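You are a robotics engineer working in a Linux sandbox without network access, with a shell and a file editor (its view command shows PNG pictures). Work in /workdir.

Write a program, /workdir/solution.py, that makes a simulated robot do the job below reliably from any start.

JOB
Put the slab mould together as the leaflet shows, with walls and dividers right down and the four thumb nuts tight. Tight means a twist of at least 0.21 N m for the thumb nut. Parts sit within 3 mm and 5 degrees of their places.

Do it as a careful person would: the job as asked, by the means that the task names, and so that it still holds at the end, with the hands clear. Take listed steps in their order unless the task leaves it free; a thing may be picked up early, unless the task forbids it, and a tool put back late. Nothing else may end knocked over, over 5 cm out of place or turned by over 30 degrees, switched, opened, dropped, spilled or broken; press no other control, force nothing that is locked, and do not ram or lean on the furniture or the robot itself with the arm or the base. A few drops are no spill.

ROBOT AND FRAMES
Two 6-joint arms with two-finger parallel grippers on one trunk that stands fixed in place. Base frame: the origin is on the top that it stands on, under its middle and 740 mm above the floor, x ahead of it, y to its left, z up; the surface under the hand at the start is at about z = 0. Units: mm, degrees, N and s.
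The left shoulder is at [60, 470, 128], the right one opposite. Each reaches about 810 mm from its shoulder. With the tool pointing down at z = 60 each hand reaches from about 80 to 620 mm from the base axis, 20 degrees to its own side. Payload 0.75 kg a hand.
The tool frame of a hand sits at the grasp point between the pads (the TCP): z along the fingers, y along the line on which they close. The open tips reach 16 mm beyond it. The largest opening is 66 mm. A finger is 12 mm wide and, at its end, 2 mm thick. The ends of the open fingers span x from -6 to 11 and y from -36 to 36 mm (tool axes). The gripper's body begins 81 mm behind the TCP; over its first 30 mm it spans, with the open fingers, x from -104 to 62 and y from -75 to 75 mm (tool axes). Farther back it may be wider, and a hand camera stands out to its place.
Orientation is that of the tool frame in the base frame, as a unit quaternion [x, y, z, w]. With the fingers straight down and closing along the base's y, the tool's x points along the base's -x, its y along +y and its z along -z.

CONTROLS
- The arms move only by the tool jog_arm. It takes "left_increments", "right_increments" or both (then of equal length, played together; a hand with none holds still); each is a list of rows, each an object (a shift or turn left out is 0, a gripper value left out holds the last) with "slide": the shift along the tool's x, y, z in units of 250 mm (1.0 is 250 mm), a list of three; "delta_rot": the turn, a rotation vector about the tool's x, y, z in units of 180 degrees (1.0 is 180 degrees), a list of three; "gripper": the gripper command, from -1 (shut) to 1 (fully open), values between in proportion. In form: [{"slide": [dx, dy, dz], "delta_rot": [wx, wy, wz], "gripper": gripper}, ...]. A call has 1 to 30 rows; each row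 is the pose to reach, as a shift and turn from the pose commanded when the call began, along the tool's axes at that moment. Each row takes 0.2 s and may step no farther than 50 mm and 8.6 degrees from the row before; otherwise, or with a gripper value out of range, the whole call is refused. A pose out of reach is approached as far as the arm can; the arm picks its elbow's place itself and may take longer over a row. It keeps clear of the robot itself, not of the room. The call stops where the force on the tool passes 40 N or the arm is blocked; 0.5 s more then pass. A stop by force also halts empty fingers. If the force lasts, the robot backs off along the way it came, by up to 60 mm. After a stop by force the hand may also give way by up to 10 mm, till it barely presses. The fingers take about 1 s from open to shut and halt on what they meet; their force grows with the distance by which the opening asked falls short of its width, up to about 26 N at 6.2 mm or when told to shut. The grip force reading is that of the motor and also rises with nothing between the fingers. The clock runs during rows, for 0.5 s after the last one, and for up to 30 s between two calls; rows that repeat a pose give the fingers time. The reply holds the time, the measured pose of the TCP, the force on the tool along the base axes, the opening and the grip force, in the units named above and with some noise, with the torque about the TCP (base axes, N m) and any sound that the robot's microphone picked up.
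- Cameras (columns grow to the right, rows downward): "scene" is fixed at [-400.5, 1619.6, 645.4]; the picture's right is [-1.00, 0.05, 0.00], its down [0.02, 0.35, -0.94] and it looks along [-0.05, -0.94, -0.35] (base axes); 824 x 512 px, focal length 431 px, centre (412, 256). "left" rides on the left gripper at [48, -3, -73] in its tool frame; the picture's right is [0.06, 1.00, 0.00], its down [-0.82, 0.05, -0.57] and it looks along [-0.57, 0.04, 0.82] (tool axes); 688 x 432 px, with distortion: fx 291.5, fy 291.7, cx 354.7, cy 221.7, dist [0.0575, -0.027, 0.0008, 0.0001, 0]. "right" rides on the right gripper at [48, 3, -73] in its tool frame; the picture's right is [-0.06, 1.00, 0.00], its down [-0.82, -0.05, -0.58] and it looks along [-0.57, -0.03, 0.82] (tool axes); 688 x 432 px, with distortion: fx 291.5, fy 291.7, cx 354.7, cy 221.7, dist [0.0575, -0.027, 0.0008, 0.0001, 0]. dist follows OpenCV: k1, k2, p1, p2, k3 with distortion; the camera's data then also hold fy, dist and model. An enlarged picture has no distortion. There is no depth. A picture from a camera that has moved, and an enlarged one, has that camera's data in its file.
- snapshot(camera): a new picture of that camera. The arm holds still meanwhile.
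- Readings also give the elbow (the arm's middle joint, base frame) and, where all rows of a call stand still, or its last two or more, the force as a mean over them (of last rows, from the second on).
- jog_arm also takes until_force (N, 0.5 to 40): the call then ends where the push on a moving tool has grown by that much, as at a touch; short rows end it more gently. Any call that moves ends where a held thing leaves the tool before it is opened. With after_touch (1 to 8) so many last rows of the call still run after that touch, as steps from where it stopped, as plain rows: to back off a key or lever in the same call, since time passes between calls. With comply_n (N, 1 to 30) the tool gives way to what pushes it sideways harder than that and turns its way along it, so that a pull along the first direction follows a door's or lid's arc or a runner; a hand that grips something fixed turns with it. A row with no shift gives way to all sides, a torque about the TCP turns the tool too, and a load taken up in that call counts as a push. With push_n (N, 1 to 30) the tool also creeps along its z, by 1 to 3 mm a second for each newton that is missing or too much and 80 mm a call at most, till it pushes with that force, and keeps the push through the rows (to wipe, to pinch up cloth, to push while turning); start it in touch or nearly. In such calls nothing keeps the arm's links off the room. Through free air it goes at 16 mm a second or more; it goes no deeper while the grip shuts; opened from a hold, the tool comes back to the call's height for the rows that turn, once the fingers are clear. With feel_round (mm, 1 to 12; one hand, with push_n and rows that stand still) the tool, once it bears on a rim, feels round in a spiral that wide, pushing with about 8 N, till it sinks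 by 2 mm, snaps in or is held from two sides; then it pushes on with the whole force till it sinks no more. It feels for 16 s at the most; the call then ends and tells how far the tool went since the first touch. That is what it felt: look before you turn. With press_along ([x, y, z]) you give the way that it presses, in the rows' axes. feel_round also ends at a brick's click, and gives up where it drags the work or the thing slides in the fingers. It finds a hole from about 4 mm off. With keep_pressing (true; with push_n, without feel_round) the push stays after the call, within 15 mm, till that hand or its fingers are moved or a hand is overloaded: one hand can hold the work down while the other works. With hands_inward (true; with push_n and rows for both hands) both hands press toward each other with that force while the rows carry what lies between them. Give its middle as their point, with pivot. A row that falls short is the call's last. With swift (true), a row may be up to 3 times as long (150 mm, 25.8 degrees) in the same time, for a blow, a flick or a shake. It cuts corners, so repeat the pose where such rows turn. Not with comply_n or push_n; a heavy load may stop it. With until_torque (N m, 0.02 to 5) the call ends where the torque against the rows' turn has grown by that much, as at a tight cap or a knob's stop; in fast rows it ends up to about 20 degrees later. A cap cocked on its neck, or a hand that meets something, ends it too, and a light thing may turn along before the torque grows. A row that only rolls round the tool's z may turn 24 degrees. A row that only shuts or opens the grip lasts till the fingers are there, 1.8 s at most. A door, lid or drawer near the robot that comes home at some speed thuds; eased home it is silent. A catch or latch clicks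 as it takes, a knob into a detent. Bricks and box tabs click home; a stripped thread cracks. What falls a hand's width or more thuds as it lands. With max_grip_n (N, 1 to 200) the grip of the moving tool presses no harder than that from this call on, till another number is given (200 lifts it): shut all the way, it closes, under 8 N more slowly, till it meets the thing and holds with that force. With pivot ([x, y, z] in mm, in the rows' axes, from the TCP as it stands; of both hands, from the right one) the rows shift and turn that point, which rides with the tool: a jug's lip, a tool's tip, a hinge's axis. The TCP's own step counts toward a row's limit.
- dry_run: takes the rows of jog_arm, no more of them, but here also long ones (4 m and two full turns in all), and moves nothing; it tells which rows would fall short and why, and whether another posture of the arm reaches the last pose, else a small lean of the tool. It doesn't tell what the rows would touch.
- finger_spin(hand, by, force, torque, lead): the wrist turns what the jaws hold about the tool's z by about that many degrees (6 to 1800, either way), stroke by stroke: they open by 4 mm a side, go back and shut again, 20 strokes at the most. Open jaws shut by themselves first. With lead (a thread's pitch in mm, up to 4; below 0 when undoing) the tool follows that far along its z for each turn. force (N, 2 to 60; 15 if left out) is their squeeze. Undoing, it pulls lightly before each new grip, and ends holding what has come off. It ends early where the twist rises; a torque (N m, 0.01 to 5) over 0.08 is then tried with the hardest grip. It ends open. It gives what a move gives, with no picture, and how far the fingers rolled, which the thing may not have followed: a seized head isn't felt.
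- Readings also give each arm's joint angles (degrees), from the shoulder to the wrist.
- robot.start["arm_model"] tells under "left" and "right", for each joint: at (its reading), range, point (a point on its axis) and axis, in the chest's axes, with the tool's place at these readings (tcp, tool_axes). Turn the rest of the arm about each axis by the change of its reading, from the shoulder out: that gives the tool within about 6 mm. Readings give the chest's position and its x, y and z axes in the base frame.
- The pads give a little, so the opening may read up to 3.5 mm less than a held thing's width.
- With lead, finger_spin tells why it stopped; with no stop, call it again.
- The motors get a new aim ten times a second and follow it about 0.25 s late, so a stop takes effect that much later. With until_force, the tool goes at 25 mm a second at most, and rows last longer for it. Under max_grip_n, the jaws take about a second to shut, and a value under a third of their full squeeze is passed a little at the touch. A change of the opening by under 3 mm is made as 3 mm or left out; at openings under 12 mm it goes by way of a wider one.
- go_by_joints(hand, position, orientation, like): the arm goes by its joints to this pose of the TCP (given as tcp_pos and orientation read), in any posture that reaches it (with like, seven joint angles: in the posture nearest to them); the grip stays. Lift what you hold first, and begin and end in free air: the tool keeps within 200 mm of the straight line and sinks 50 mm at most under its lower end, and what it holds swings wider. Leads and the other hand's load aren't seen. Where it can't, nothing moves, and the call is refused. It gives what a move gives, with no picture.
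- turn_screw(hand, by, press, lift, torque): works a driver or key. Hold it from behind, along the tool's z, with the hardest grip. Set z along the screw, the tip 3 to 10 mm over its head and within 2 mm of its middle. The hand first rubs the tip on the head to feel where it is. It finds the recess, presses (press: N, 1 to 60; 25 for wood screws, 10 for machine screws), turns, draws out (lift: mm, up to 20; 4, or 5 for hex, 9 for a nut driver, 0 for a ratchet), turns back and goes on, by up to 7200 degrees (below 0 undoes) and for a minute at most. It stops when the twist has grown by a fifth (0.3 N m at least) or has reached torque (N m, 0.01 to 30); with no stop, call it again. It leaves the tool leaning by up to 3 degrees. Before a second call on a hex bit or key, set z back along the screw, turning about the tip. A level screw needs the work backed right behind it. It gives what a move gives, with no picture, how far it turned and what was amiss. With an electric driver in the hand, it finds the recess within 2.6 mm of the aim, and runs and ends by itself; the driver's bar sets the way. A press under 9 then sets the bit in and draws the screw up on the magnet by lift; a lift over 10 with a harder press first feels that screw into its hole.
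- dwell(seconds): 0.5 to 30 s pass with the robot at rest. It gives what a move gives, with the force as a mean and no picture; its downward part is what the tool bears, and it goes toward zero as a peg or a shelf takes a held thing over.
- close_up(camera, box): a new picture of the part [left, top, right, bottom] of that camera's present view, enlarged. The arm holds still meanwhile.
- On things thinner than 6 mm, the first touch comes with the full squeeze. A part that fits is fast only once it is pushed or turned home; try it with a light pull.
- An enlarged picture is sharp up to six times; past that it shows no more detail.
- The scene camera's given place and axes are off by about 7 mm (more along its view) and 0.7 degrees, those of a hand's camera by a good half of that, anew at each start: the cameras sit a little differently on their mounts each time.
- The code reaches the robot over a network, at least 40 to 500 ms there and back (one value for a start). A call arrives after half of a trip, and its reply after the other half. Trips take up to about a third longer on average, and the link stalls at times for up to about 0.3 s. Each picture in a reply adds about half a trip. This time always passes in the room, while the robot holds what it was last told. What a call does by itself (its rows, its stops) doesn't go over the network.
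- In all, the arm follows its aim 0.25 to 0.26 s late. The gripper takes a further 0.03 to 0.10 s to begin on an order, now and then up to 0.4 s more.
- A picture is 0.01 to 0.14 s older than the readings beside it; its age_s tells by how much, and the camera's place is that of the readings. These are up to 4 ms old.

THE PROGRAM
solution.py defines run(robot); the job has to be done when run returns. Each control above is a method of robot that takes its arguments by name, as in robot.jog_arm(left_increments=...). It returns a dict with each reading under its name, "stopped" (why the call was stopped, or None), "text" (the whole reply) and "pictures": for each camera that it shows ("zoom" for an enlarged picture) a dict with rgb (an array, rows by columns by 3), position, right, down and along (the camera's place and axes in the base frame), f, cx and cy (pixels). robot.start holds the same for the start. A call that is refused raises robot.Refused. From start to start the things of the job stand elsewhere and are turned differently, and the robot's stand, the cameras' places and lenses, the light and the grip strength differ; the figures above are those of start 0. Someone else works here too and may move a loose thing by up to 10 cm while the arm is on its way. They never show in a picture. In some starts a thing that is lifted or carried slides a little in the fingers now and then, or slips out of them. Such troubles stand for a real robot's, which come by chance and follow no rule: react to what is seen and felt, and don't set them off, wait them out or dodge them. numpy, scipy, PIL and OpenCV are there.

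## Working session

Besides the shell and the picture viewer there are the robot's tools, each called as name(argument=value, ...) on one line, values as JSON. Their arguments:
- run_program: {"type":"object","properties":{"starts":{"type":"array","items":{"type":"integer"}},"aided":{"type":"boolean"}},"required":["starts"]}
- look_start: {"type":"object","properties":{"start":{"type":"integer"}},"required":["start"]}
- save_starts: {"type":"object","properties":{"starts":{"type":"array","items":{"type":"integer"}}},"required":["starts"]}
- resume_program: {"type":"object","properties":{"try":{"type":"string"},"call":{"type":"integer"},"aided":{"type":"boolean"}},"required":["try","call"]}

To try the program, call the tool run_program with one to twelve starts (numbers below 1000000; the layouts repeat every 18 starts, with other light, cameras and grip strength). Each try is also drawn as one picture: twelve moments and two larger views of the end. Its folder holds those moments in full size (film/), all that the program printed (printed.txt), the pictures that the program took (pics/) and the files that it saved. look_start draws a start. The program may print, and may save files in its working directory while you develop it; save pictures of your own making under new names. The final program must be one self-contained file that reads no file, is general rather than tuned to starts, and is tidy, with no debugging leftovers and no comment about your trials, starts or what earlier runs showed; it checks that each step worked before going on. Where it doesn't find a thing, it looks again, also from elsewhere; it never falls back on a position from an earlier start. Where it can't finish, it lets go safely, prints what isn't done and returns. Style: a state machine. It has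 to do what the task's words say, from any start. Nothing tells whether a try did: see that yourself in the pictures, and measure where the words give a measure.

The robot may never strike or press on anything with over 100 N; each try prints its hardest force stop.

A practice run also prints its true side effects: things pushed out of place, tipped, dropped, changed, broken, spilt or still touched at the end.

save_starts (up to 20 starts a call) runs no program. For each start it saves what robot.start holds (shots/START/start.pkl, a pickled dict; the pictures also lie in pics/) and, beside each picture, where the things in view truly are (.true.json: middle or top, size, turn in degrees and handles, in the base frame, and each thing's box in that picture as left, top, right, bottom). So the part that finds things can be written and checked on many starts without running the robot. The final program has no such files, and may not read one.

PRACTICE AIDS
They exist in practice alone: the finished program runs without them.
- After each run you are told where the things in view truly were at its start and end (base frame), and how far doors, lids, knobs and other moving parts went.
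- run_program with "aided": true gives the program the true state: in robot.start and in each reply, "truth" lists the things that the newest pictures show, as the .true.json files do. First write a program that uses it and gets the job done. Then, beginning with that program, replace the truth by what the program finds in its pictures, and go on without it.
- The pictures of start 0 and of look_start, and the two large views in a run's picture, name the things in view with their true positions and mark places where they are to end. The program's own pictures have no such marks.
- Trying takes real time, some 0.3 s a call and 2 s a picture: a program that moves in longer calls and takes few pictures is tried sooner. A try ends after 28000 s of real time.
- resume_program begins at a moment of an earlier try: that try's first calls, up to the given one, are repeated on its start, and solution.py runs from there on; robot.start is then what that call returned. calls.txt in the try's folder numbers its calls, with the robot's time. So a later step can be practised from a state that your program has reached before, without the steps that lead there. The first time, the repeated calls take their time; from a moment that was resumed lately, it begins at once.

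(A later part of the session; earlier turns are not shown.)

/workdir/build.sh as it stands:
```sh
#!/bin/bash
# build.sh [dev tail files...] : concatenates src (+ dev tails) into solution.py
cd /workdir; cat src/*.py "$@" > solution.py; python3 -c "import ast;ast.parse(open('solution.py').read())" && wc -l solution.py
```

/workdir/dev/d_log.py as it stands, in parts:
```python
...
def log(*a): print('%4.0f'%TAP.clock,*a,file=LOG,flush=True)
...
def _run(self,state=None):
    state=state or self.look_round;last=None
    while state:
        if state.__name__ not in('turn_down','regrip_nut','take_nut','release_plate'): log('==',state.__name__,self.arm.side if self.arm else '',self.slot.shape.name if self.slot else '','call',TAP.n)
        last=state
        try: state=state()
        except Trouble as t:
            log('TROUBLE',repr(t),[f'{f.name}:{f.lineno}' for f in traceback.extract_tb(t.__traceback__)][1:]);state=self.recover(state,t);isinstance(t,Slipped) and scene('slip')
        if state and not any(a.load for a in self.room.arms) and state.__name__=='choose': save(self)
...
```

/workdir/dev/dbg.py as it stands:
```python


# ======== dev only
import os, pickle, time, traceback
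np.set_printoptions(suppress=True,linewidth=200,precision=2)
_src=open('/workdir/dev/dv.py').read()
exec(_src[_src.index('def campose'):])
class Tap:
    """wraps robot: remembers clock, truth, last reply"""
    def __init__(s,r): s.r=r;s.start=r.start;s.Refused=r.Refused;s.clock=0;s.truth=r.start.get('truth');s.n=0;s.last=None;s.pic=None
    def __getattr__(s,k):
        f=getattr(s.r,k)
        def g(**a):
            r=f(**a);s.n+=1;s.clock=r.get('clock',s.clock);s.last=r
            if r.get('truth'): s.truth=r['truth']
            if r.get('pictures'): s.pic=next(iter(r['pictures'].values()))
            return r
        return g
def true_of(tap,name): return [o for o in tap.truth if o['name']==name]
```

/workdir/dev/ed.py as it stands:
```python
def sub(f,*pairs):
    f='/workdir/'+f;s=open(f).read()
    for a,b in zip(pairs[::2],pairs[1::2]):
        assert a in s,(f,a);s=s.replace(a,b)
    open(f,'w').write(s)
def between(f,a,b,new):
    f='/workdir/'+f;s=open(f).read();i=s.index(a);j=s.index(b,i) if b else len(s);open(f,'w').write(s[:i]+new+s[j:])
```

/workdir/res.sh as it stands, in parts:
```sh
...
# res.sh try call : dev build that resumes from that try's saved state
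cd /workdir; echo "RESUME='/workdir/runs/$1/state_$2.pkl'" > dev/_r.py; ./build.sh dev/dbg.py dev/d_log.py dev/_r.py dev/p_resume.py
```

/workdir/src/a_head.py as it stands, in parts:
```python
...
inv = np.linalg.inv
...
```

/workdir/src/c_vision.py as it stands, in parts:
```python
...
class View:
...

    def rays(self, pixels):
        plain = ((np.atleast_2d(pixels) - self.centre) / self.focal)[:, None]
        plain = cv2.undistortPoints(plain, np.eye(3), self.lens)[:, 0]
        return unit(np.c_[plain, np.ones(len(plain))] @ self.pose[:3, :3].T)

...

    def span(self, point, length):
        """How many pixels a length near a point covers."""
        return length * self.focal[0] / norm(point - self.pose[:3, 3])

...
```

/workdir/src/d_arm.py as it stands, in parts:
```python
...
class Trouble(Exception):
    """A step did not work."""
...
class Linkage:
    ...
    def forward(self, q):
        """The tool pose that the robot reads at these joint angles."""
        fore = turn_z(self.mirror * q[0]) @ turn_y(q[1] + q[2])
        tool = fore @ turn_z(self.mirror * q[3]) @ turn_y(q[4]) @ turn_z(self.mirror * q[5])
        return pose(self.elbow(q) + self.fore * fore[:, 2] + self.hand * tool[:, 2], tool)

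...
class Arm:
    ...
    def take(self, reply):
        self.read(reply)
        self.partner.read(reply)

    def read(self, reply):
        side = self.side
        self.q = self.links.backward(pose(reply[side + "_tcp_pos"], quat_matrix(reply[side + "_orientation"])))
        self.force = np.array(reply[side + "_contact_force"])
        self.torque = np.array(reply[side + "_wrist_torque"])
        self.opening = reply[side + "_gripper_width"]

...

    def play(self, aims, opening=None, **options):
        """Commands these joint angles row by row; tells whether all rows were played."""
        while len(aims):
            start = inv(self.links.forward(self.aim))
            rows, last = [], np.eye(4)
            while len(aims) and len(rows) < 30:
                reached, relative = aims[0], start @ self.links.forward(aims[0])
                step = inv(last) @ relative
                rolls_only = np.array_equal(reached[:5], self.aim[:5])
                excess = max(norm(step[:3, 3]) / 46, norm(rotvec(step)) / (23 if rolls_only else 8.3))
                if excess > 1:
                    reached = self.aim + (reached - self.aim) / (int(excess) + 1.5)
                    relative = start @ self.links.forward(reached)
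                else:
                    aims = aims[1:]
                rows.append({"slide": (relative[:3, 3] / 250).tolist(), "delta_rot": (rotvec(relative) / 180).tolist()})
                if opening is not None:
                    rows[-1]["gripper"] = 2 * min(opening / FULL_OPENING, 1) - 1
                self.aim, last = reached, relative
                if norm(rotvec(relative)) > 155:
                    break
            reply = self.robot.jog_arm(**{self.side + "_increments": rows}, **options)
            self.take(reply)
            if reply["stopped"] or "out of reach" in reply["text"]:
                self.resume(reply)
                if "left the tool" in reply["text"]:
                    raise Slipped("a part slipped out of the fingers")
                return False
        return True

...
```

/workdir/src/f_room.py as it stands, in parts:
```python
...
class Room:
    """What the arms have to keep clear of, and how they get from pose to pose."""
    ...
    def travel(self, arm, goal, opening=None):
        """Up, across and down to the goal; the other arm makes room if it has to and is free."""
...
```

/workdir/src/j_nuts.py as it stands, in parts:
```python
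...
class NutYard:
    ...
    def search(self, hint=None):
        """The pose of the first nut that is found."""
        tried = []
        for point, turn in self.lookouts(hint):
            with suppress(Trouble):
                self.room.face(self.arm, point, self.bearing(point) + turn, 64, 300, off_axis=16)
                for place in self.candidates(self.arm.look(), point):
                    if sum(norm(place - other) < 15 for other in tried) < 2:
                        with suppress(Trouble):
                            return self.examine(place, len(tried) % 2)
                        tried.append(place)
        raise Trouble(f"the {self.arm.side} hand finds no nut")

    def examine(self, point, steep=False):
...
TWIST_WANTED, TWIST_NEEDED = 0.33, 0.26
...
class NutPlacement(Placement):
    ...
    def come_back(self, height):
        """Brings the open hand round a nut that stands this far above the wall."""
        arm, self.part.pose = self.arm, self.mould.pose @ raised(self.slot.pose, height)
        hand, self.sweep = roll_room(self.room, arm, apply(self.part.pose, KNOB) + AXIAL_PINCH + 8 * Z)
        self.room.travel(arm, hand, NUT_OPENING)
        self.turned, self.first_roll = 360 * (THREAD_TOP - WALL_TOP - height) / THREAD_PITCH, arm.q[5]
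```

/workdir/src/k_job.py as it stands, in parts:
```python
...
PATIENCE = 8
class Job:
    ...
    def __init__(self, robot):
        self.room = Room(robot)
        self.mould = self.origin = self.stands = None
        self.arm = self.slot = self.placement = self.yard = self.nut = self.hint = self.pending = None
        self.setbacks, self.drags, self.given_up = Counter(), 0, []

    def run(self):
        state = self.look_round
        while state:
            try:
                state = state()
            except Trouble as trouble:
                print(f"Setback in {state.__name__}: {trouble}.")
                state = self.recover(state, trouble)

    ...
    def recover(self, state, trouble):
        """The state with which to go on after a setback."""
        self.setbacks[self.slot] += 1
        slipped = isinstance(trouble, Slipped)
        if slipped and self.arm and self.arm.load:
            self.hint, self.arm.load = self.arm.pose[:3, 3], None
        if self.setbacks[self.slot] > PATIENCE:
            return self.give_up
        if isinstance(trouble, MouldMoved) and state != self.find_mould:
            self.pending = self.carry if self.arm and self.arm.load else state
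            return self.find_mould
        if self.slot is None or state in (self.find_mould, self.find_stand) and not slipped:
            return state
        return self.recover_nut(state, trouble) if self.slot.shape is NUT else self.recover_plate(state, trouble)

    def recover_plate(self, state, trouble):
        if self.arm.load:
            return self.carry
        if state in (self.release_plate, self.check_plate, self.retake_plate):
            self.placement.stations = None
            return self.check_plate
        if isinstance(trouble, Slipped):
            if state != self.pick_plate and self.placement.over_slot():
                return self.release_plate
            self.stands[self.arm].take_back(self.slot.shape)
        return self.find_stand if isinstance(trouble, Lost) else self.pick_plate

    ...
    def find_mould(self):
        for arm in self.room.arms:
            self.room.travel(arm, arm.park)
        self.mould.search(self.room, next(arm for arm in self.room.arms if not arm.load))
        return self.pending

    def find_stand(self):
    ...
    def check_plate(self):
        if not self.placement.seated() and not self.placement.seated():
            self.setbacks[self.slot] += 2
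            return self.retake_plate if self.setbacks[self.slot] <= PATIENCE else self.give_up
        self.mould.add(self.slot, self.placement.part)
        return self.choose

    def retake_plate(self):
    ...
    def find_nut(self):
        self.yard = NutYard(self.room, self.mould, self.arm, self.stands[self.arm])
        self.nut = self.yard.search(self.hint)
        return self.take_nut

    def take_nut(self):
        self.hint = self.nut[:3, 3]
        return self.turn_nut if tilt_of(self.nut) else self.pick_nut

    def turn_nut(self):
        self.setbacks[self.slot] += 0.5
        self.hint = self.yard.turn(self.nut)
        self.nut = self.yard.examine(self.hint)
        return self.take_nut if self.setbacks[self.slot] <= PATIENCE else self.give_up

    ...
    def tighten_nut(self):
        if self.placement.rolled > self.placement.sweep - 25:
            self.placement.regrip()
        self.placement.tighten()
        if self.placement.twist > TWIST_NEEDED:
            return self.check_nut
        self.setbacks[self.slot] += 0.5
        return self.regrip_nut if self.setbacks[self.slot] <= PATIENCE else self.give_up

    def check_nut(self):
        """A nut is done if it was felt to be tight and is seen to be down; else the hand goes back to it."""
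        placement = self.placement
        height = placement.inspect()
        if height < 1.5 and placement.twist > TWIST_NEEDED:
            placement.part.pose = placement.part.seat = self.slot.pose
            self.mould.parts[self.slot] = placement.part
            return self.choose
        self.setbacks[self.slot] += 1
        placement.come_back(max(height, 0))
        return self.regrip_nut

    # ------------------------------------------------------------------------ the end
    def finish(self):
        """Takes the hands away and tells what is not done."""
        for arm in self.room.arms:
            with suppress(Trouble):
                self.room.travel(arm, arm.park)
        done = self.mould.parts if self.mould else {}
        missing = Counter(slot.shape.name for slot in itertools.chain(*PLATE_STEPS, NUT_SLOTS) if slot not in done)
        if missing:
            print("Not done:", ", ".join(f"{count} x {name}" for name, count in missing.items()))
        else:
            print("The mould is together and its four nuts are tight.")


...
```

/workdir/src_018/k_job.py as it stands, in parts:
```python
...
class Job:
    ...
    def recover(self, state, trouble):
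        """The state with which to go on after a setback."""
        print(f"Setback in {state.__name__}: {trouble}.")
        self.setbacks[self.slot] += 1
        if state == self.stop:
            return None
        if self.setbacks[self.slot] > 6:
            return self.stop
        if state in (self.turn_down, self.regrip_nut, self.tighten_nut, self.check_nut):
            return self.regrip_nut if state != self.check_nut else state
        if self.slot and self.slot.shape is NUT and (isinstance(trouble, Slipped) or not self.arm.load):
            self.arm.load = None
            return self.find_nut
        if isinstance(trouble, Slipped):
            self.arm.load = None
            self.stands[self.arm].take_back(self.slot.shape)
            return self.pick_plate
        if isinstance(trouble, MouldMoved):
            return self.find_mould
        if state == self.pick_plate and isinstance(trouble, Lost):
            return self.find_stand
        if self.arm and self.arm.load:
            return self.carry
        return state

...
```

```bash
cd /workdir && cat > dev/_e.py <<'E'
exec(open('/workdir/dev/ed.py').read())
sub('src/d_arm.py','''            start = inv(self.links.forward(self.aim))
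            rows, last = [], np.eye(4)
''','''            start = inv(self.links.forward(self.aim))
            rows, last, aim = [], np.eye(4), self.aim
''','rolls_only = np.array_equal(reached[:5], self.aim[:5])','rolls_only = np.array_equal(reached[:5], aim[:5])',
'reached = self.aim + (reached - self.aim) / (int(excess) + 1.5)','reached = aim + (reached - aim) / (int(excess) + 1.5)',
'self.aim, last = reached, relative','aim, last = reached, relative','''**options)
            self.take(reply)
''','''**options)
            self.aim = aim
            self.take(reply)
''')
sub('src/k_job.py','''        self.room = Room(robot)
''','''        self.room, self.troubles = Room(robot), (Trouble, robot.Refused, np.linalg.LinAlgError)
''','except Trouble as trouble:','except self.troubles as trouble:','''            with suppress(Trouble):
                self.room.travel(arm, arm.park)''','''            with suppress(*self.troubles):
                self.room.travel(arm, arm.park)''','''        return self.pending
''','''        if self.placement:
            self.placement.stations = None
        return self.pending
''','''        if self.setbacks[self.slot] > PATIENCE:
            return self.give_up
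''','''        if self.setbacks[self.slot] > PATIENCE:
            return self.finish if self.setbacks[self.slot] > 2 * PATIENCE else self.give_up
''','''    def recover_plate(self''','''    def patiently(self, effort, state):
        """Counts an effort against the present part; gives the state unless that was one too many."""
        self.setbacks[self.slot] += effort
        return state if self.setbacks[self.slot] <= PATIENCE else self.give_up

    def recover_plate(self''','''            self.setbacks[self.slot] += 2
            return self.retake_plate if self.setbacks[self.slot] <= PATIENCE else self.give_up
''','''            return self.patiently(2, self.retake_plate)
''','''        self.setbacks[self.slot] += 0.5
        self.hint = self.yard''','''        self.hint = self.yard''','return self.take_nut if self.setbacks[self.slot] <= PATIENCE else self.give_up','return self.patiently(0.5, self.take_nut)',
'''        if self.placement.twist > TWIST_NEEDED:
            return self.check_nut
        self.setbacks[self.slot] += 0.5
        return self.regrip_nut if self.setbacks[self.slot] <= PATIENCE else self.give_up
''','''        return self.check_nut if self.placement.twist > TWIST_NEEDED else self.patiently(0.5, self.regrip_nut)
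''','''        self.setbacks[self.slot] += 1
        placement.come_back(max(height, 0))
        return self.regrip_nut
''','''        placement.come_back(max(height, 0))
        return self.patiently(1, self.regrip_nut)
''','''        self.nut = self.yard.search(self.hint)
''','''        self.setbacks[self.slot] += 2
        self.nut = self.yard.search(self.hint)
        self.setbacks[self.slot] -= 2
''')
sub('src/k_job.py','''        self.setbacks[self.slot] += 2
        self.nut = self.yard.search(self.hint)
        self.setbacks[self.slot] -= 2
        return self.take_nut
''','''        self.nut = self.yard.search(self.hint)
        if self.nut is None:
            print(f"The {self.arm.side} hand finds no nut.")
            return self.patiently(4, self.find_nut)
        return self.take_nut
''')
sub('src/j_nuts.py','''        raise Trouble(f"the {self.arm.side} hand finds no nut")
''','''        return None
''','"""The pose of the first nut that is found."""','"""The pose of the first nut that is found, or None."""')
sub('dev/d_log.py','except Trouble as t:\n            log(','except self.troubles as t:\n            log(')
E
python3 dev/_e.py; cat > dev/lint.py <<'E'
import ast,builtins,symtable,sys,re,glob
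src=''.join(open(f).read() for f in sorted(glob.glob('/workdir/src/*.py')));top=symtable.symtable(src,'s','exec');tree=ast.parse(src)
G={s.get_name() for s in top.get_symbols() if s.is_assigned() or s.is_imported() or s.is_namespace()}
def walk(t):
    for s in t.get_symbols():
        n=s.get_name()
        if s.is_referenced() and (s.is_global() or t is top) and n not in G and not hasattr(builtins,n): print('undefined',n,t.get_name())
        if t.get_type()=='function' and s.is_local() and not s.is_referenced() and not n.startswith('_') and n not in('self','.0') and not any(n in [x.get_name() for x in c.get_symbols()] for c in t.get_children()): print('unused local',n,t.get_name())
    for c in t.get_children(): walk(c)
walk(top)
defs={n.name for n in ast.walk(tree) if isinstance(n,(ast.FunctionDef,ast.ClassDef))}
st={n.attr for n in ast.walk(tree) if isinstance(n,ast.Attribute) and isinstance(n.ctx,ast.Store)};ld={n.attr for n in ast.walk(tree) if isinstance(n,ast.Attribute) and isinstance(n.ctx,ast.Load)}
for n in sorted(G|defs):
    if len(re.findall(r'\b'+n+r'\b',src))<2 and not n.startswith('__'): print('unused',n)
print('stored only',st-ld)
own={n.attr for n in ast.walk(tree) if isinstance(n,ast.Attribute) and isinstance(n.value,ast.Name) and n.value.id in('self','arm','room','mould','placement','stand')}
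print('unknown attrs',own-st-defs-G)
for i,l in enumerate(src.split('\n')):
    if len(l)>120: print('long',i+1,len(l),l.strip()[:50])
E
python3 dev/lint.py; df -h /workdir | tail -1; du -sh runs runs/018_start1 runs/018_start1/pics; free -m | head -2
```

```text
unused local spacing __init__
unused local line __init__
unused local expected __init__
unused local reach _traces
unused local spacing _traces
unused local bodies support
unused local point slopes
unused local point wiggle
unused local radius wiggle
unused local lever wiggle
unused local side finger_cover
unused local z balls
unused local centre best_place
unused local y plate_probe
unused local top plate_probe
unused local best calibrate_eye
unused local robot __init__
unused local cost face
unused local shape give
unused local shape take_back
unused local x slot_pair
unused local y slot_pair
unused local yaw slot_pair
unused local entries slot_pair
unused local half_span slot_pair
unused local height slot_pair
unused local pinch drag
unused local entry watch_poses
unused local arm genexpr
unused local side lookouts
unused on_level
stored only {'force'}
unknown attrs {'half_span', 'least_support', 'ERROR_SPREAD', 'shape', 'DIRECTIONS'}
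long 1078 122 goals = [self.aloft(arm, nudged(high, share * diff
long 1302 121 if other.shape in (SIDE_WALL, END_WALL) and other 
long 1576 122 spread = spread_of(expected, (slide, across, slide
long 1867 123 gaps = np.min([marks[:, 2], box_gaps(marks, self.t
long 1873 124 return cost + links.strain(self.room.aloft(self.ar
/dev/vda        252G  3.4G   78G   5% /
2.0G	runs
               total        used        free      shared  buff/cache   available
Mem:            3984         358        3535          13         322        3626
```

```bash
cd /workdir && sed -i '/unused local/d' dev/lint.py && python3 - <<'E'
exec(open('/workdir/dev/ed.py').read())
between('src/c_vision.py','    def rays(self','    def span(self','')
E
grep -c "rays" src/*.py dev/d_log.py | grep -v ":0"; ./build.sh dev/dbg.py dev/d_log.py
```

```text
src/j_nuts.py:1
2460 solution.py
```

run_program(starts=[108,110,112,113,114,115,116,117,118,120,123,124], aided=true)

```text
start 108: the program ran to its end; ended at 1649 s after 1003 calls; force stops 0; side effects: none; picture: runs/020_start108/film.png
truly, at the start (base frame, mm): mould base middle [304.0, 51.0, 41.0], turned 166.0 degrees; side wall middle [331.0, 419.0, 37.0], turned 174.0 degrees; end wall middle [326.0, 368.0, 37.0], turned 174.0 degrees; long divider middle [321.0, 324.0, 43.0], turned 174.0 degrees; short divider middle [317.0, 285.0, 43.0], turned 174.0 degrees; side wall middle [330.0, -262.0, 37.0], turned 0.0 degrees; end wall middle [330.0, -211.0, 37.0], turned 0.0 degrees; long divider middle [330.0, -167.0, 43.0], turned 0.0 degrees; short divider middle [330.0, -127.0, 43.0], turned 0.0 degrees; thumb nut middle [296.0, -316.0, 21.0], turned 90.0 degrees; thumb nut middle [413.0, 455.0, 14.0],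 turned 82.0 degrees; thumb nut middle [360.0, -330.0, 21.0], turned -161.0 degrees; plate stand middle [330.0, -218.0, 13.0], turned -90.0 degrees; slab mould leaflet middle [594.0, 15.0, 133.0], turned -88.0 degrees; plate stand middle [327.0, 375.0, 13.0], turned -96.0 degrees
truly, at the end (base frame, mm): mould base middle [301.0, 52.0, 41.0], turned 168.0 degrees; side wall middle [318.0, 126.0, 45.0], turned 168.0 degrees; end wall middle [403.0, 31.0, 45.0], turned 78.0 degrees; long divider middle [306.0, 75.0, 51.0], turned -12.0 degrees; short divider middle [334.0, 46.0, 51.0], turned 78.0 degrees; side wall middle [285.0, -22.0, 45.0], turned -12.0 degrees; end wall middle [200.0, 74.0, 45.0], turned -102.0 degrees; long divider middle [296.0, 30.0, 51.0], turned 168.0 degrees; short divider middle [269.0, 60.0, 51.0], turned 78.0 degrees; thumb nut middle [201.0, 151.0, 79.0], turned 40.0 degrees; thumb nut middle [402.0, -47.0, 79.0], turned -110.0 degrees; thumb nut middle [434.0, 101.0, 79.0], turned -95.0 degrees; thumb nut middle [169.0, 4.0, 79.0], turned 33.0 degrees; plate stand middle [327.0, 375.0, 13.0], turned -96.0 degrees; plate stand middle [330.0, -218.0, 13.0], turned -90.0 degrees; face cloth middle [311.0, -507.0, 20.0], its own corners [[330.0, -434.0, 5.0], [255.0, -496.0, 3.0], [289.0, -651.0, 3.0], [407.0, -446.0, 5.0]], 35% lying open
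The mould is together and its four nuts are tight.

start 110: the program ran to its end; ended at 225 s after 123 calls; force stops 0; side effects: none; picture: runs/020_start110/film.png
truly, at the start (base frame, mm): mould base middle [248.0, -26.0, 41.0], turned -173.0 degrees; side wall middle [278.0, 330.0, 37.0], turned 169.0 degrees; end wall middle [269.0, 280.0, 37.0], turned 169.0 degrees; long divider middle [261.0, 237.0, 43.0], turned 169.0 degrees; short divider middle [253.0, 198.0, 43.0], turned 169.0 degrees; side wall middle [283.0, -325.0, 37.0], turned 0.0 degrees; end wall middle [283.0, -274.0, 37.0], turned 0.0 degrees; long divider middle [283.0, -230.0, 43.0], turned 0.0 degrees; short divider middle [283.0, -190.0, 43.0], turned 0.0 degrees; thumb nut middle [246.0, 405.0, 21.0], turned 45.0 degrees; thumb nut middle [322.0, 377.0, 21.0], turned 79.0 degrees; thumb nut middle [330.0, -378.0, 21.0], turned 67.0 degrees; plate stand middle [283.0, -281.0, 13.0], turned -90.0 degrees; slab mould leaflet middle [542.0, -32.0, 133.0], turned -89.0 degrees; plate stand middle [270.0, 287.0, 13.0], turned -101.0 degrees
truly, at the end (base frame, mm): mould base middle [248.0, -26.0, 41.0], turned -173.0 degrees; side wall middle [240.0, 48.0, 45.0], turned -173.0 degrees; end wall middle [268.0, 280.0, 37.0], turned 169.0 degrees; long divider middle [261.0, 237.0, 43.0], turned 169.0 degrees; short divider middle [253.0, 198.0, 43.0], turned 169.0 degrees; side wall middle [258.0, -101.0, 45.0], turned 7.0 degrees; end wall middle [283.0, -274.0, 37.0], turned 0.0 degrees; long divider middle [283.0, -230.0, 43.0], turned 0.0 degrees; short divider middle [283.0, -190.0, 43.0], turned 0.0 degrees; thumb nut middle [246.0, 405.0, 21.0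], turned 45.0 degrees; thumb nut middle [249.0, -379.0, 21.0], turned 90.0 degrees; thumb nut middle [322.0, 377.0, 21.0], turned 79.0 degrees; thumb nut middle [330.0, -378.0, 21.0], turned 67.0 degrees; plate stand middle [283.0, -281.0, 13.0], turned -90.0 degrees; plate stand middle [270.0, 287.0, 13.0], turned -101.0 degrees; face cloth middle [261.0, -557.0, 20.0], its own corners [[280.0, -484.0, 5.0], [205.0, -546.0, 3.0], [239.0, -701.0, 3.0], [357.0, -496.0, 5.0]], 35% lying open
Not done: 2 x end wall, 2 x long divider, 2 x short divider, 4 x thumb nut

start 112: the program ran to its end; ended at 1632 s after 974 calls; force stops 0; side effects: none; picture: runs/020_start112/film.png
truly, at the start (base frame, mm): mould base middle [288.0, 29.0, 41.0], turned -165.0 degrees; side wall middle [336.0, 350.0, 37.0], turned 177.0 degrees; end wall middle [333.0, 300.0, 37.0], turned 177.0 degrees; long divider middle [331.0, 256.0, 43.0], turned 177.0 degrees; short divider middle [329.0, 216.0, 43.0], turned 177.0 degrees; side wall middle [330.0, -312.0, 37.0], turned 0.0 degrees; end wall middle [330.0, -261.0, 37.0], turned 0.0 degrees; long divider middle [330.0, -217.0, 43.0], turned 0.0 degrees; short divider middle [330.0, -177.0, 43.0], turned 0.0 degrees; thumb nut middle [315.0, 439.0, 14.0], turned 164.0 degrees; thumb nut middle [296.0, -366.0, 21.0], turned 90.0 degrees; thumb nut middle [373.0, 403.0, 21.0], turned 87.0 degrees; thumb nut middle [369.0, -382.0, 21.0], turned -172.0 degrees; plate stand middle [330.0, -268.0, 13.0], turned -90.0 degrees; plate stand middle [334.0, 306.0, 13.0], turned -93.0 degrees; slab mould leaflet middle [589.0, 32.0, 133.0], turned -90.0 degrees
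truly, at the end (base frame, mm): mould base middle [259.0, 19.0, 41.0], turned -173.0 degrees; side wall middle [250.0, 95.0, 45.0], turned -173.0 degrees; end wall middle [363.0, 31.0, 45.0], turned 97.0 degrees; long divider middle [257.0, 42.0, 51.0], turned 7.0 degrees; short divider middle [292.0, 23.0, 51.0], turned -83.0 degrees; side wall middle [269.0, -56.0, 45.0], turned 7.0 degrees; end wall middle [157.0, 6.0, 45.0], turned -83.0 degrees; long divider middle [263.0, -4.0, 51.0], turned -173.0 degrees; short divider middle [227.0, 15.0, 51.0], turned 97.0 degrees; thumb nut middle [368.0, 109.0, 79.0], turned -89.0 degrees; thumb nut middle [386.0, -41.0, 79.0], turned -106.0 degrees; thumb nut middle [132.0, 80.0, 79.0], turned 166.0 degrees; plate stand middle [334.0, 307.0, 13.0], turned -93.0 degrees; plate stand middle [330.0, -268.0, 13.0], turned -90.0 degrees; face cloth middle [311.0, -557.0, 20.0], its own corners [[330.0, -484.0, 5.0], [255.0, -546.0, 3.0], [289.0, -701.0, 3.0], [407.0, -496.0, 5.0]], 35% lying open
The mould is together and its four nuts are tight.

start 113: the program ran to its end; ended at 1604 s after 963 calls; force stops 0; side effects: none; picture: runs/020_start113/film.png
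truly, at the start (base frame, mm): mould base middle [295.0, 24.0, 41.0], turned 149.0 degrees; side wall middle [348.0, 358.0, 37.0], turned 177.0 degrees; end wall middle [345.0, 307.0, 37.0], turned 177.0 degrees; long divider middle [343.0, 263.0, 43.0], turned 177.0 degrees; short divider middle [341.0, 223.0, 43.0], turned 177.0 degrees; side wall middle [330.0, -309.0, 37.0], turned -3.0 degrees; end wall middle [332.0, -258.0, 37.0], turned -3.0 degrees; long divider middle [334.0, -214.0, 43.0], turned -3.0 degrees; short divider middle [336.0, -174.0, 43.0], turned -3.0 degrees; thumb nut middle [331.0, 446.0, 14.0], turned -4.0 degrees; thumb nut middle [317.0, -363.0, 21.0], turned 158.0 degrees; thumb nut middle [385.0, 410.0, 21.0], turned 87.0 degrees; thumb nut middle [425.0, -372.0, 9.0], turned 87.0 degrees; plate stand middle [346.0, 314.0, 13.0], turned -93.0 degrees; slab mould leaflet middle [577.0, 102.0, 133.0], turned -90.0 degrees; plate stand middle [332.0, -265.0, 13.0], turned -93.0 degrees
truly, at the end (base frame, mm): mould base middle [275.0, 51.0, 41.0], turned 152.0 degrees; side wall middle [311.0, 117.0, 45.0], turned 152.0 degrees; end wall middle [184.0, 100.0, 45.0], turned -118.0 degrees; long divider middle [287.0, 72.0, 51.0], turned -28.0 degrees; short divider middle [246.0, 67.0, 51.0], turned -118.0 degrees; side wall middle [240.0, -16.0, 45.0], turned -28.0 degrees; end wall middle [367.0, 2.0, 45.0], turned 62.0 degrees; long divider middle [265.0, 31.0, 51.0], turned 152.0 degrees; short divider middle [305.0, 36.0, 51.0], turned 62.0 degrees; thumb nut middle [206.0, 174.0, 79.0], turned -107.0 degrees; thumb nut middle [134.0, 41.0, 79.0], turned -66.0 degrees; thumb nut middle [415.0, 61.0, 79.0], turned -166.0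 degrees; thumb nut middle [344.0, -72.0, 79.0], turned -17.0 degrees; plate stand middle [346.0, 314.0, 13.0], turned -93.0 degrees; plate stand middle [332.0, -266.0, 13.0], turned -93.0 degrees; face cloth middle [311.0, -557.0, 20.0], its own corners [[331.0, -484.0, 5.0], [255.0, -546.0, 3.0], [289.0, -701.0, 3.0], [408.0, -496.0, 5.0]], 35% lying open
The mould is together and its four nuts are tight.

start 114: the program ran to its end; ended at 1792 s after 1011 calls; force stops 0; side effects: none; picture: runs/020_start114/film.png
truly, at the start (base frame, mm): mould base middle [275.0, 30.0, 41.0], turned -166.0 degrees; side wall middle [336.0, 358.0, 37.0], turned 165.0 degrees; end wall middle [323.0, 309.0, 37.0], turned 165.0 degrees; long divider middle [312.0, 266.0, 43.0], turned 165.0 degrees; short divider middle [302.0, 227.0, 43.0], turned 165.0 degrees; side wall middle [328.0, -318.0, 37.0], turned -6.0 degrees; end wall middle [334.0, -268.0, 37.0], turned -6.0 degrees; long divider middle [339.0, -224.0, 43.0], turned -6.0 degrees; short divider middle [343.0, -184.0, 43.0], turned -6.0 degrees; thumb nut middle [317.0, 419.0, 21.0], turned 75.0 degrees; thumb nut middle [374.0, 438.0, 14.0], turned 164.0 degrees; thumb nut middle [356.0, -376.0, 21.0], turned 84.0 degrees; plate stand middle [325.0, 315.0, 13.0], turned -105.0 degrees; plate stand middle [333.0, -274.0, 13.0], turned -96.0 degrees; slab mould leaflet middle [587.0, 3.0, 133.0], turned -88.0 degrees
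truly, at the end (base frame, mm): mould base middle [285.0, 11.0, 41.0], turned -175.0 degrees; side wall middle [279.0, 86.0, 45.0], turned -175.0 degrees; end wall middle [388.0, 19.0, 45.0], turned 95.0 degrees; long divider middle [283.0, 33.0, 51.0], turned 5.0 degrees; short divider middle [318.0, 13.0, 51.0], turned -85.0 degrees; side wall middle [292.0, -65.0, 45.0], turned 5.0 degrees; end wall middle [182.0, 2.0, 45.0], turned -85.0 degrees; long divider middle [287.0, -13.0, 51.0], turned -175.0 degrees; short divider middle [253.0, 8.0, 51.0], turned 95.0 degrees; thumb nut middle [160.0, 76.0, 79.0], turned 148.0 degrees; thumb nut middle [410.0, -55.0, 79.0], turned -71.0 degrees; thumb nut middle [397.0, 96.0, 79.0], turned -58.0 degrees; thumb nut middle [172.0, -74.0, 79.0], turned -75.0 degrees; plate stand middle [325.0, 315.0, 13.0], turned -105.0 degrees; plate stand middle [332.0, -281.0, 13.0], turned -96.0 degrees; face cloth middle [311.0, -557.0, 20.0], its own corners [[331.0, -484.0, 5.0], [255.0, -546.0, 3.0], [289.0, -701.0, 3.0], [408.0, -496.0, 5.0]], 35% lying open
The mould is together and its four nuts are tight.

start 115: the program ran to its end; ended at 1641 s after 928 calls; force stops 0; side effects: none; picture: runs/020_start115/film.png
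truly, at the start (base frame, mm): mould base middle [250.0, 19.0, 41.0], turned 16.0 degrees; side wall middle [245.0, 337.0, 37.0], turned -173.0 degrees; end wall middle [251.0, 286.0, 37.0], turned -173.0 degrees; long divider middle [256.0, 243.0, 43.0], turned -173.0 degrees; short divider middle [261.0, 203.0, 43.0], turned -173.0 degrees; side wall middle [280.0, -312.0, 37.0], turned 0.0 degrees; end wall middle [280.0, -261.0, 37.0], turned 0.0 degrees; long divider middle [280.0, -217.0, 43.0], turned 0.0 degrees; short divider middle [280.0, -177.0, 43.0], turned 0.0 degrees; thumb nut middle [244.0, 375.0, 21.0], turned -156.0 degrees; thumb nut middle [262.0, -371.0, 21.0], turned 66.0 degrees; thumb nut middle [312.0, 408.0, 14.0], turned -82.0 degrees; thumb nut middle [314.0, -366.0, 21.0], turned 90.0 degrees; plate stand middle [280.0, -268.0, 13.0], turned -90.0 degrees; slab mould leaflet middle [531.0, 68.0, 133.0], turned -89.0 degrees; plate stand middle [250.0, 293.0, 13.0], turned -83.0 degrees
truly, at the end (base frame, mm): mould base middle [262.0, 4.0, 41.0], turned 8.0 degrees; side wall middle [252.0, 79.0, 45.0], turned -172.0 degrees; end wall middle [365.0, 18.0, 45.0], turned 98.0 degrees; long divider middle [259.0, 27.0, 51.0], turned 8.0 degrees; short divider middle [295.0, 8.0, 51.0], turned -82.0 degrees; side wall middle [273.0, -71.0, 45.0], turned 8.0 degrees; end wall middle [159.0, -10.0, 45.0], turned -82.0 degrees; long divider middle [266.0, -19.0, 51.0], turned -172.0 degrees; short divider middle [230.0, -1.0, 51.0], turned 98.0 degrees; thumb nut middle [369.0, 95.0, 79.0], turned -36.0 degrees; thumb nut middle [390.0, -54.0, 79.0], turned -148.0 degrees; thumb nut middle [133.0, 62.0, 79.0], turned 81.0 degrees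; thumb nut middle [154.0, -87.0, 79.0], turned -85.0 degrees; plate stand middle [250.0, 294.0, 13.0], turned -83.0 degrees; plate stand middle [279.0, -272.0, 13.0], turned -90.0 degrees; face cloth middle [261.0, -557.0, 20.0], its own corners [[280.0, -484.0, 5.0], [205.0, -546.0, 3.0], [239.0, -701.0, 3.0], [357.0, -496.0, 5.0]], 35% lying open
The mould is together and its four nuts are tight.

start 116: the program ran to its end; ended at 1652 s after 967 calls; force stops 0; side effects: none; picture: runs/020_start116/film.png
truly, at the start (base frame, mm): mould base middle [276.0, 23.0, 41.0], turned -163.0 degrees; side wall middle [317.0, 344.0, 37.0], turned 167.0 degrees; end wall middle [306.0, 294.0, 37.0], turned 167.0 degrees; long divider middle [296.0, 251.0, 43.0], turned 167.0 degrees; short divider middle [288.0, 212.0, 43.0], turned 167.0 degrees; side wall middle [330.0, -312.0, 37.0], turned 0.0 degrees; end wall middle [330.0, -261.0, 37.0], turned 0.0 degrees; long divider middle [330.0, -217.0, 43.0], turned 0.0 degrees; short divider middle [330.0, -177.0, 43.0], turned 0.0 degrees; thumb nut middle [271.0, -358.0, 21.0], turned -145.0 degrees; thumb nut middle [372.0, 378.0, 21.0], turned -45.0 degrees; thumb nut middle [383.0, -373.0, 21.0], turned 92.0 degrees; plate stand middle [307.0, 301.0, 13.0], turned -103.0 degrees; plate stand middle [330.0, -268.0, 13.0], turned -90.0 degrees; slab mould leaflet middle [595.0, -28.0, 133.0], turned -90.0 degrees
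truly, at the end (base frame, mm): mould base middle [285.0, 9.0, 41.0], turned -169.0 degrees; side wall middle [271.0, 83.0, 45.0], turned -169.0 degrees; end wall middle [387.0, 28.0, 45.0], turned 101.0 degrees; long divider middle [281.0, 31.0, 51.0], turned 11.0 degrees; short divider middle [319.0, 14.0, 51.0], turned -79.0 degrees; side wall middle [300.0, -66.0, 45.0], turned 11.0 degrees; end wall middle [183.0, -11.0, 45.0], turned -79.0 degrees; long divider middle [290.0, -14.0, 51.0], turned -169.0 degrees; short divider middle [253.0, 2.0, 51.0], turned 101.0 degrees; thumb nut middle [388.0, 105.0, 79.0], turned 176.0 degrees; thumb nut middle [416.0, -43.0, 79.0], turned 15.0 degrees; thumb nut middle [154.0, 60.0, 79.0], turned 46.0 degrees; thumb nut middle [182.0, -88.0, 79.0], turned -72.0 degrees; plate stand middle [307.0, 301.0, 13.0], turned -103.0 degrees; plate stand middle [330.0, -268.0, 13.0], turned -90.0 degrees; face cloth middle [311.0, -557.0, 20.0], its own corners [[330.0, -484.0, 5.0], [255.0, -546.0, 3.0], [289.0, -701.0, 3.0], [407.0, -496.0, 5.0]], 35% lying open
The mould is together and its four nuts are tight.

start 117: the program ran to its end; ended at 1953 s after 916 calls; force stops 0; side effects: none; picture: runs/020_start117/film.png
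truly, at the start (base frame, mm): mould base middle [292.0, -19.0, 41.0], turned -1.0 degrees; side wall middle [320.0, 352.0, 37.0], turned 178.0 degrees; end wall middle [318.0, 301.0, 37.0], turned 178.0 degrees; long divider middle [316.0, 257.0, 43.0], turned 178.0 degrees; short divider middle [315.0, 218.0, 43.0], turned 178.0 degrees; side wall middle [325.0, -299.0, 37.0], turned -4.0 degrees; end wall middle [328.0, -249.0, 37.0], turned -4.0 degrees; long divider middle [331.0, -205.0, 43.0], turned -4.0 degrees; short divider middle [334.0, -165.0, 43.0], turned -4.0 degrees; thumb nut middle [279.0, 397.0, 21.0], turned -33.0 degrees; thumb nut middle [287.0, -351.0, 21.0], turned 86.0 degrees; thumb nut middle [439.0, 434.0, 9.0], turned 168.0 degrees; thumb nut middle [364.0, -348.0, 21.0], turned -2.0 degrees; plate stand middle [328.0, -256.0, 13.0], turned -94.0 degrees; plate stand middle [318.0, 308.0, 13.0], turned -92.0 degrees; slab mould leaflet middle [588.0, -7.0, 133.0], turned -90.0 degrees
truly, at the end (base frame, mm): mould base middle [289.0, -20.0, 41.0], turned -2.0 degrees; side wall middle [292.0, 56.0, 45.0], turned 178.0 degrees; long divider middle [291.0, 3.0, 51.0], turned -2.0 degrees; short divider middle [257.0, -19.0, 51.0], turned -92.0 degrees; side wall middle [287.0, -96.0, 45.0], turned -2.0 degrees; end wall middle [394.0, -23.0, 45.0], turned 88.0 degrees; long divider middle [290.0, -43.0, 51.0], turned 178.0 degrees; short divider middle [323.0, -21.0, 51.0], turned 88.0 degrees; thumb nut middle [406.0, -99.0, 79.0], turned -121.0 degrees; thumb nut middle [411.0, 52.0, 79.0], turned 106.0 degrees; plate stand middle [318.0, 308.0, 13.0], turned -92.0 degrees; plate stand middle [327.0, -259.0, 13.0], turned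 -94.0 degrees; face cloth middle [311.0, -557.0, 20.0], its own corners [[330.0, -484.0, 5.0], [255.0, -546.0, 3.0], [289.0, -701.0, 3.0], [407.0, -496.0, 5.0]], 35% lying open
The mould is together and its four nuts are tight.

start 118: the program ran to its end; ended at 587 s after 356 calls; force stops 0; side effects: none; picture: runs/020_start118/film.png
truly, at the start (base frame, mm): mould base middle [314.0, 116.0, 41.0], turned -99.0 degrees; side wall middle [332.0, 459.0, 37.0], turned 170.0 degrees; end wall middle [323.0, 409.0, 37.0], turned 170.0 degrees; long divider middle [316.0, 366.0, 43.0], turned 170.0 degrees; short divider middle [309.0, 326.0, 43.0], turned 170.0 degrees; side wall middle [330.0, -212.0, 37.0], turned 0.0 degrees; end wall middle [330.0, -161.0, 37.0], turned 0.0 degrees; long divider middle [330.0, -117.0, 43.0], turned 0.0 degrees; short divider middle [330.0, -77.0, 43.0], turned 0.0 degrees; thumb nut middle [307.0, 518.0, 21.0], turned 80.0 degrees; thumb nut middle [252.0, -269.0, 14.0], turned 93.0 degrees; thumb nut middle [375.0, 523.0, 21.0], turned -20.0 degrees; thumb nut middle [375.0, -279.0, 21.0], turned -92.0 degrees; plate stand middle [330.0, -168.0, 13.0], turned -90.0 degrees; plate stand middle [324.0, 416.0, 13.0], turned -100.0 degrees; slab mould leaflet middle [593.0, 213.0, 133.0], turned -90.0 degrees
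truly, at the end (base frame, mm): mould base middle [289.0, 116.0, 41.0], turned -90.0 degrees; side wall middle [365.0, 117.0, 45.0], turned 90.0 degrees; end wall middle [288.0, 221.0, 45.0], turned -180.0 degrees; long divider middle [266.0, 117.0, 51.0], turned 91.0 degrees; short divider middle [289.0, 150.0, 51.0], turned -180.0 degrees; side wall middle [213.0, 116.0, 45.0], turned -89.0 degrees; end wall middle [290.0, 13.0, 45.0], turned 0.0 degrees; long divider middle [312.0, 117.0, 51.0], turned 91.0 degrees; short divider middle [330.0, -77.0, 43.0], turned 0.0 degrees; thumb nut middle [307.0, 518.0, 21.0], turned 80.0 degrees; thumb nut middle [252.0, -269.0, 14.0], turned 93.0 degrees; thumb nut middle [375.0, 522.0, 21.0], turned -20.0 degrees; thumb nut middle [375.0, -279.0, 21.0], turned -92.0 degrees; plate stand middle [324.0, 415.0, 13.0], turned -100.0 degrees; face cloth middle [311.0, -457.0, 20.0], its own corners [[331.0, -384.0, 5.0], [255.0, -446.0, 3.0], [289.0, -601.0, 3.0], [408.0, -396.0, 5.0]], 35% lying open; plate stand middle [330.0, -168.0, 13.0], turned -90.0 degrees
Not done: 1 x short divider, 4 x thumb nut

start 120: the program ran to its end; ended at 190 s after 113 calls; force stops 0; side effects: none; picture: runs/020_start120/film.png
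truly, at the start (base frame, mm): mould base middle [255.0, -28.0, 41.0], turned -174.0 degrees; side wall middle [333.0, 340.0, 37.0], turned -179.0 degrees; end wall middle [334.0, 289.0, 37.0], turned -179.0 degrees; long divider middle [335.0, 245.0, 43.0], turned -179.0 degrees; short divider middle [335.0, 205.0, 43.0], turned -179.0 degrees; side wall middle [330.0, -312.0, 37.0], turned 0.0 degrees; end wall middle [330.0, -261.0, 37.0], turned 0.0 degrees; long divider middle [330.0, -217.0, 43.0], turned 0.0 degrees; short divider middle [330.0, -177.0, 43.0], turned 0.0 degrees; thumb nut middle [318.0, 377.0, 21.0], turned -93.0 degrees; thumb nut middle [296.0, -366.0, 21.0], turned 90.0 degrees; thumb nut middle [366.0, 394.0, 21.0], turned 91.0 degrees; thumb nut middle [334.0, -441.0, 9.0], turned 106.0 degrees; plate stand middle [330.0, -268.0, 13.0], turned -90.0 degrees; slab mould leaflet middle [596.0, 54.0, 133.0], turned -89.0 degrees; plate stand middle [334.0, 296.0, 13.0], turned -89.0 degrees
truly, at the end (base frame, mm): mould base middle [255.0, -28.0, 41.0], turned -174.0 degrees; side wall middle [248.0, 47.0, 45.0], turned -174.0 degrees; end wall middle [334.0, 289.0, 37.0], turned -179.0 degrees; long divider middle [335.0, 245.0, 43.0], turned -179.0 degrees; short divider middle [335.0, 205.0, 43.0], turned -179.0 degrees; side wall middle [263.0, -103.0, 45.0], turned 6.0 degrees; end wall middle [330.0, -261.0, 37.0], turned 0.0 degrees; long divider middle [330.0, -217.0, 43.0], turned 0.0 degrees; short divider middle [330.0, -177.0, 43.0], turned 0.0 degrees; thumb nut middle [318.0, 377.0, 21.0], turned -93.0 degrees; thumb nut middle [296.0, -366.0, 21.0], turned 90.0 degrees; thumb nut middle [366.0, 394.0, 21.0], turned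 91.0 degrees; thumb nut middle [334.0, -441.0, 9.0], turned 106.0 degrees; plate stand middle [334.0, 296.0, 13.0], turned -89.0 degrees; plate stand middle [330.0, -268.0, 13.0], turned -90.0 degrees; face cloth middle [311.0, -557.0, 20.0], its own corners [[331.0, -484.0, 5.0], [255.0, -546.0, 3.0], [289.0, -701.0, 3.0], [408.0, -496.0, 5.0]], 35% lying open
Not done: 2 x end wall, 2 x long divider, 2 x short divider, 4 x thumb nut

start 123: the program ran to its end; ended at 176 s after 85 calls; force stops 0; side effects: none; picture: runs/020_start123/film.png
truly, at the start (base frame, mm): mould base middle [254.0, 18.0, 41.0], turned -100.0 degrees; side wall middle [335.0, 357.0, 37.0], turned 179.0 degrees; end wall middle [334.0, 306.0, 37.0], turned 179.0 degrees; long divider middle [333.0, 262.0, 43.0], turned 179.0 degrees; short divider middle [332.0, 222.0, 43.0], turned 179.0 degrees; side wall middle [330.0, -312.0, 37.0], turned 0.0 degrees; end wall middle [330.0, -261.0, 37.0], turned 0.0 degrees; long divider middle [330.0, -217.0, 43.0], turned 0.0 degrees; short divider middle [330.0, -177.0, 43.0], turned 0.0 degrees; thumb nut middle [294.0, 438.0, 14.0], turned 20.0 degrees; thumb nut middle [258.0, -351.0, 11.0], turned -75.0 degrees; thumb nut middle [370.0, 410.0, 21.0], turned 89.0 degrees; thumb nut middle [403.0, -403.0, 14.0], turned -99.0 degrees; plate stand middle [330.0, -268.0, 13.0], turned -90.0 degrees; plate stand middle [334.0, 313.0, 13.0], turned -91.0 degrees; slab mould leaflet middle [575.0, 69.0, 133.0], turned -92.0 degrees
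truly, at the end (base frame, mm): mould base middle [254.0, 18.0, 41.0], turned -100.0 degrees; side wall middle [329.0, 4.0, 45.0], turned 80.0 degrees; end wall middle [334.0, 306.0, 37.0], turned 179.0 degrees; long divider middle [333.0, 262.0, 43.0], turned 179.0 degrees; short divider middle [332.0, 222.0, 43.0], turned 179.0 degrees; side wall middle [337.0, -367.0, 23.0], turned 4.0 degrees; end wall middle [330.0, -261.0, 37.0], turned 0.0 degrees; long divider middle [330.0, -217.0, 43.0], turned 0.0 degrees; short divider middle [330.0, -177.0, 43.0], turned 0.0 degrees; thumb nut middle [294.0, 438.0, 14.0], turned 20.0 degrees; thumb nut middle [254.0, -353.0, 9.0], turned -63.0 degrees; thumb nut middle [370.0, 410.0, 21.0], turned 89.0 degrees; thumb nut middle [403.0, -403.0, 14.0], turned -99.0 degrees; plate stand middle [334.0, 313.0, 13.0], turned -91.0 degrees; plate stand middle [330.0, -268.0, 13.0], turned -90.0 degrees; face cloth middle [311.0, -557.0, 20.0], its own corners [[330.0, -484.0, 5.0], [255.0, -546.0, 3.0], [289.0, -701.0, 3.0], [407.0, -496.0, 5.0]], 35% lying open
Not done: 1 x side wall, 2 x end wall, 2 x long divider, 2 x short divider, 4 x thumb nut

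start 124: the program ran to its end; ended at 1618 s after 925 calls; force stops 0; side effects: none; picture: runs/020_start124/film.png
truly, at the start (base frame, mm): mould base middle [224.0, 17.0, 41.0], turned -177.0 degrees; side wall middle [269.0, 350.0, 37.0], turned -174.0 degrees; end wall middle [274.0, 299.0, 37.0], turned -174.0 degrees; long divider middle [279.0, 255.0, 43.0], turned -174.0 degrees; short divider middle [282.0, 215.0, 43.0], turned -174.0 degrees; side wall middle [278.0, -313.0, 37.0], turned -4.0 degrees; end wall middle [281.0, -262.0, 37.0], turned -4.0 degrees; long divider middle [284.0, -218.0, 43.0], turned -4.0 degrees; short divider middle [286.0, -178.0, 43.0], turned -4.0 degrees; thumb nut middle [240.0, -364.0, 21.0], turned 86.0 degrees; thumb nut middle [296.0, 422.0, 21.0], turned -143.0 degrees; thumb nut middle [332.0, -353.0, 21.0], turned 171.0 degrees; plate stand middle [281.0, -269.0, 13.0], turned -94.0 degrees; plate stand middle [274.0, 306.0, 13.0], turned -84.0 degrees; slab mould leaflet middle [524.0, -66.0, 133.0], turned -91.0 degrees
truly, at the end (base frame, mm): mould base middle [251.0, 2.0, 41.0], turned -177.0 degrees; side wall middle [248.0, 78.0, 45.0], turned -177.0 degrees; end wall middle [355.0, 7.0, 45.0], turned 93.0 degrees; long divider middle [251.0, 25.0, 51.0], turned 3.0 degrees; short divider middle [285.0, 4.0, 51.0], turned -87.0 degrees; side wall middle [256.0, -74.0, 45.0], turned 3.0 degrees; end wall middle [148.0, -4.0, 45.0], turned -87.0 degrees; long divider middle [254.0, -21.0, 51.0], turned -177.0 degrees; short divider middle [219.0, 1.0, 51.0], turned 93.0 degrees; thumb nut middle [128.0, 71.0, 79.0], turned -143.0 degrees; thumb nut middle [374.0, -66.0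, 79.0], turned -96.0 degrees; thumb nut middle [366.0, 84.0, 79.0], turned -55.0 degrees; thumb nut middle [137.0, -80.0, 79.0], turned -32.0 degrees; plate stand middle [274.0, 306.0, 13.0], turned -84.0 degrees; plate stand middle [280.0, -272.0, 13.0], turned -94.0 degrees; face cloth middle [261.0, -557.0, 20.0], its own corners [[280.0, -484.0, 5.0], [205.0, -546.0, 3.0], [239.0, -701.0, 3.0], [357.0, -496.0, 5.0]], 35% lying open
The mould is together and its four nuts are tight.
```

```bash
cd /workdir; for s in 108 110 112 113 114 115 116 117 118 120 123 124; do echo "== $s $(grep -h END runs/020_start$s/log.txt) $(grep -h leaflet runs/020_start$s/log.txt | tail -1 | cut -c14-)"; grep -h -e TROUBLE -e "STOP" -e FAIL runs/020_start$s/log.txt | grep -v "torque grew" | sed 's/; the commanded pose is now the measured one//;s/(the readings are from after the stop)//' | cut -c1-170 | uniq -f1 -c | head -7; done
```

```text
== 108 1649 END {'wiggle': 4} cpu 61  s0.66 [('94 -7 133', 0)]
== 110  225 END {} cpu 16  s0.69 [('95 3 133', 0)]
      9  201 TROUBLE Trouble("the right arm's way is blocked") ['carry:2215', 'bring:1589', 'travel:1084']
== 112 1632 END {'wiggle': 1} cpu 53  s0.73 [('93 -7 133', 1)]
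== 113 1604 END {'wiggle': 3} cpu 59  s0.62 [('90 -15 133', 0)]
== 114 1792 END {'wiggle': 7} cpu 64  s0.68 [('95 -10 133', 1)]
      1 1440  read FAIL -5 309 -463 21 [([287.0, -435.0, 9.0], 180)]
      1 1447  read FAIL -2 348 -559 14 []
== 115 1641 END {} cpu 54  s0.66 [('99 1 133', 1)]
      1  182  STOP right stopped in row 6 (right hand): the force on the tool changed by as much as was asked; the commanded pose now lies on the row's line, as far along as the 
== 116 1652 END {'wiggle': 3} cpu 56  s0.63 [('96 19 133', -2)]
      1 1372  read FAIL -1 304 -471 21 []
== 117 1953 END {'wiggle': 1} cpu 57  s0.71 [('100 -4 133', 0)]
      1 1648  read FAIL -5 306 -469 21 []
== 118  587 END {'wiggle': 1} cpu 26  s0.59 [('89 4 133', 0)]
      9  578 TROUBLE Trouble('the short divider or its place is out of reach') ['pick_plate:2198', 'plan_grip:2211']
== 120  190 END {} cpu 15  s0.61 [('98 -7 133', 0)]
      9  168 TROUBLE Trouble("the right arm's way is blocked") ['carry:2215', 'bring:1589', 'travel:1084']
== 123  176 END {} cpu 15  s0.62 [('99 0 133', 0)]
      9  151 TROUBLE Trouble("the left arm's way is blocked") ['carry:2215', 'bring:1589', 'travel:1084']
      1  164  STOP right stopped in row 18 (right hand): the force on the tool changed by as much as was asked; the commanded pose now lies on the row's line, as far along as the
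== 124 1618 END {'wiggle': 1} cpu 53  s0.57 [('99 -3 133', 1)]
      1  198  STOP left stopped in row 7 (left hand): the held thing left the tool 266 301 135 []
      1  198 TROUBLE Slipped('a part slipped out of the fingers') ['pick_plate:2205', 'rise:1070', 'line:727', 'follow:708', 'play:693']
```

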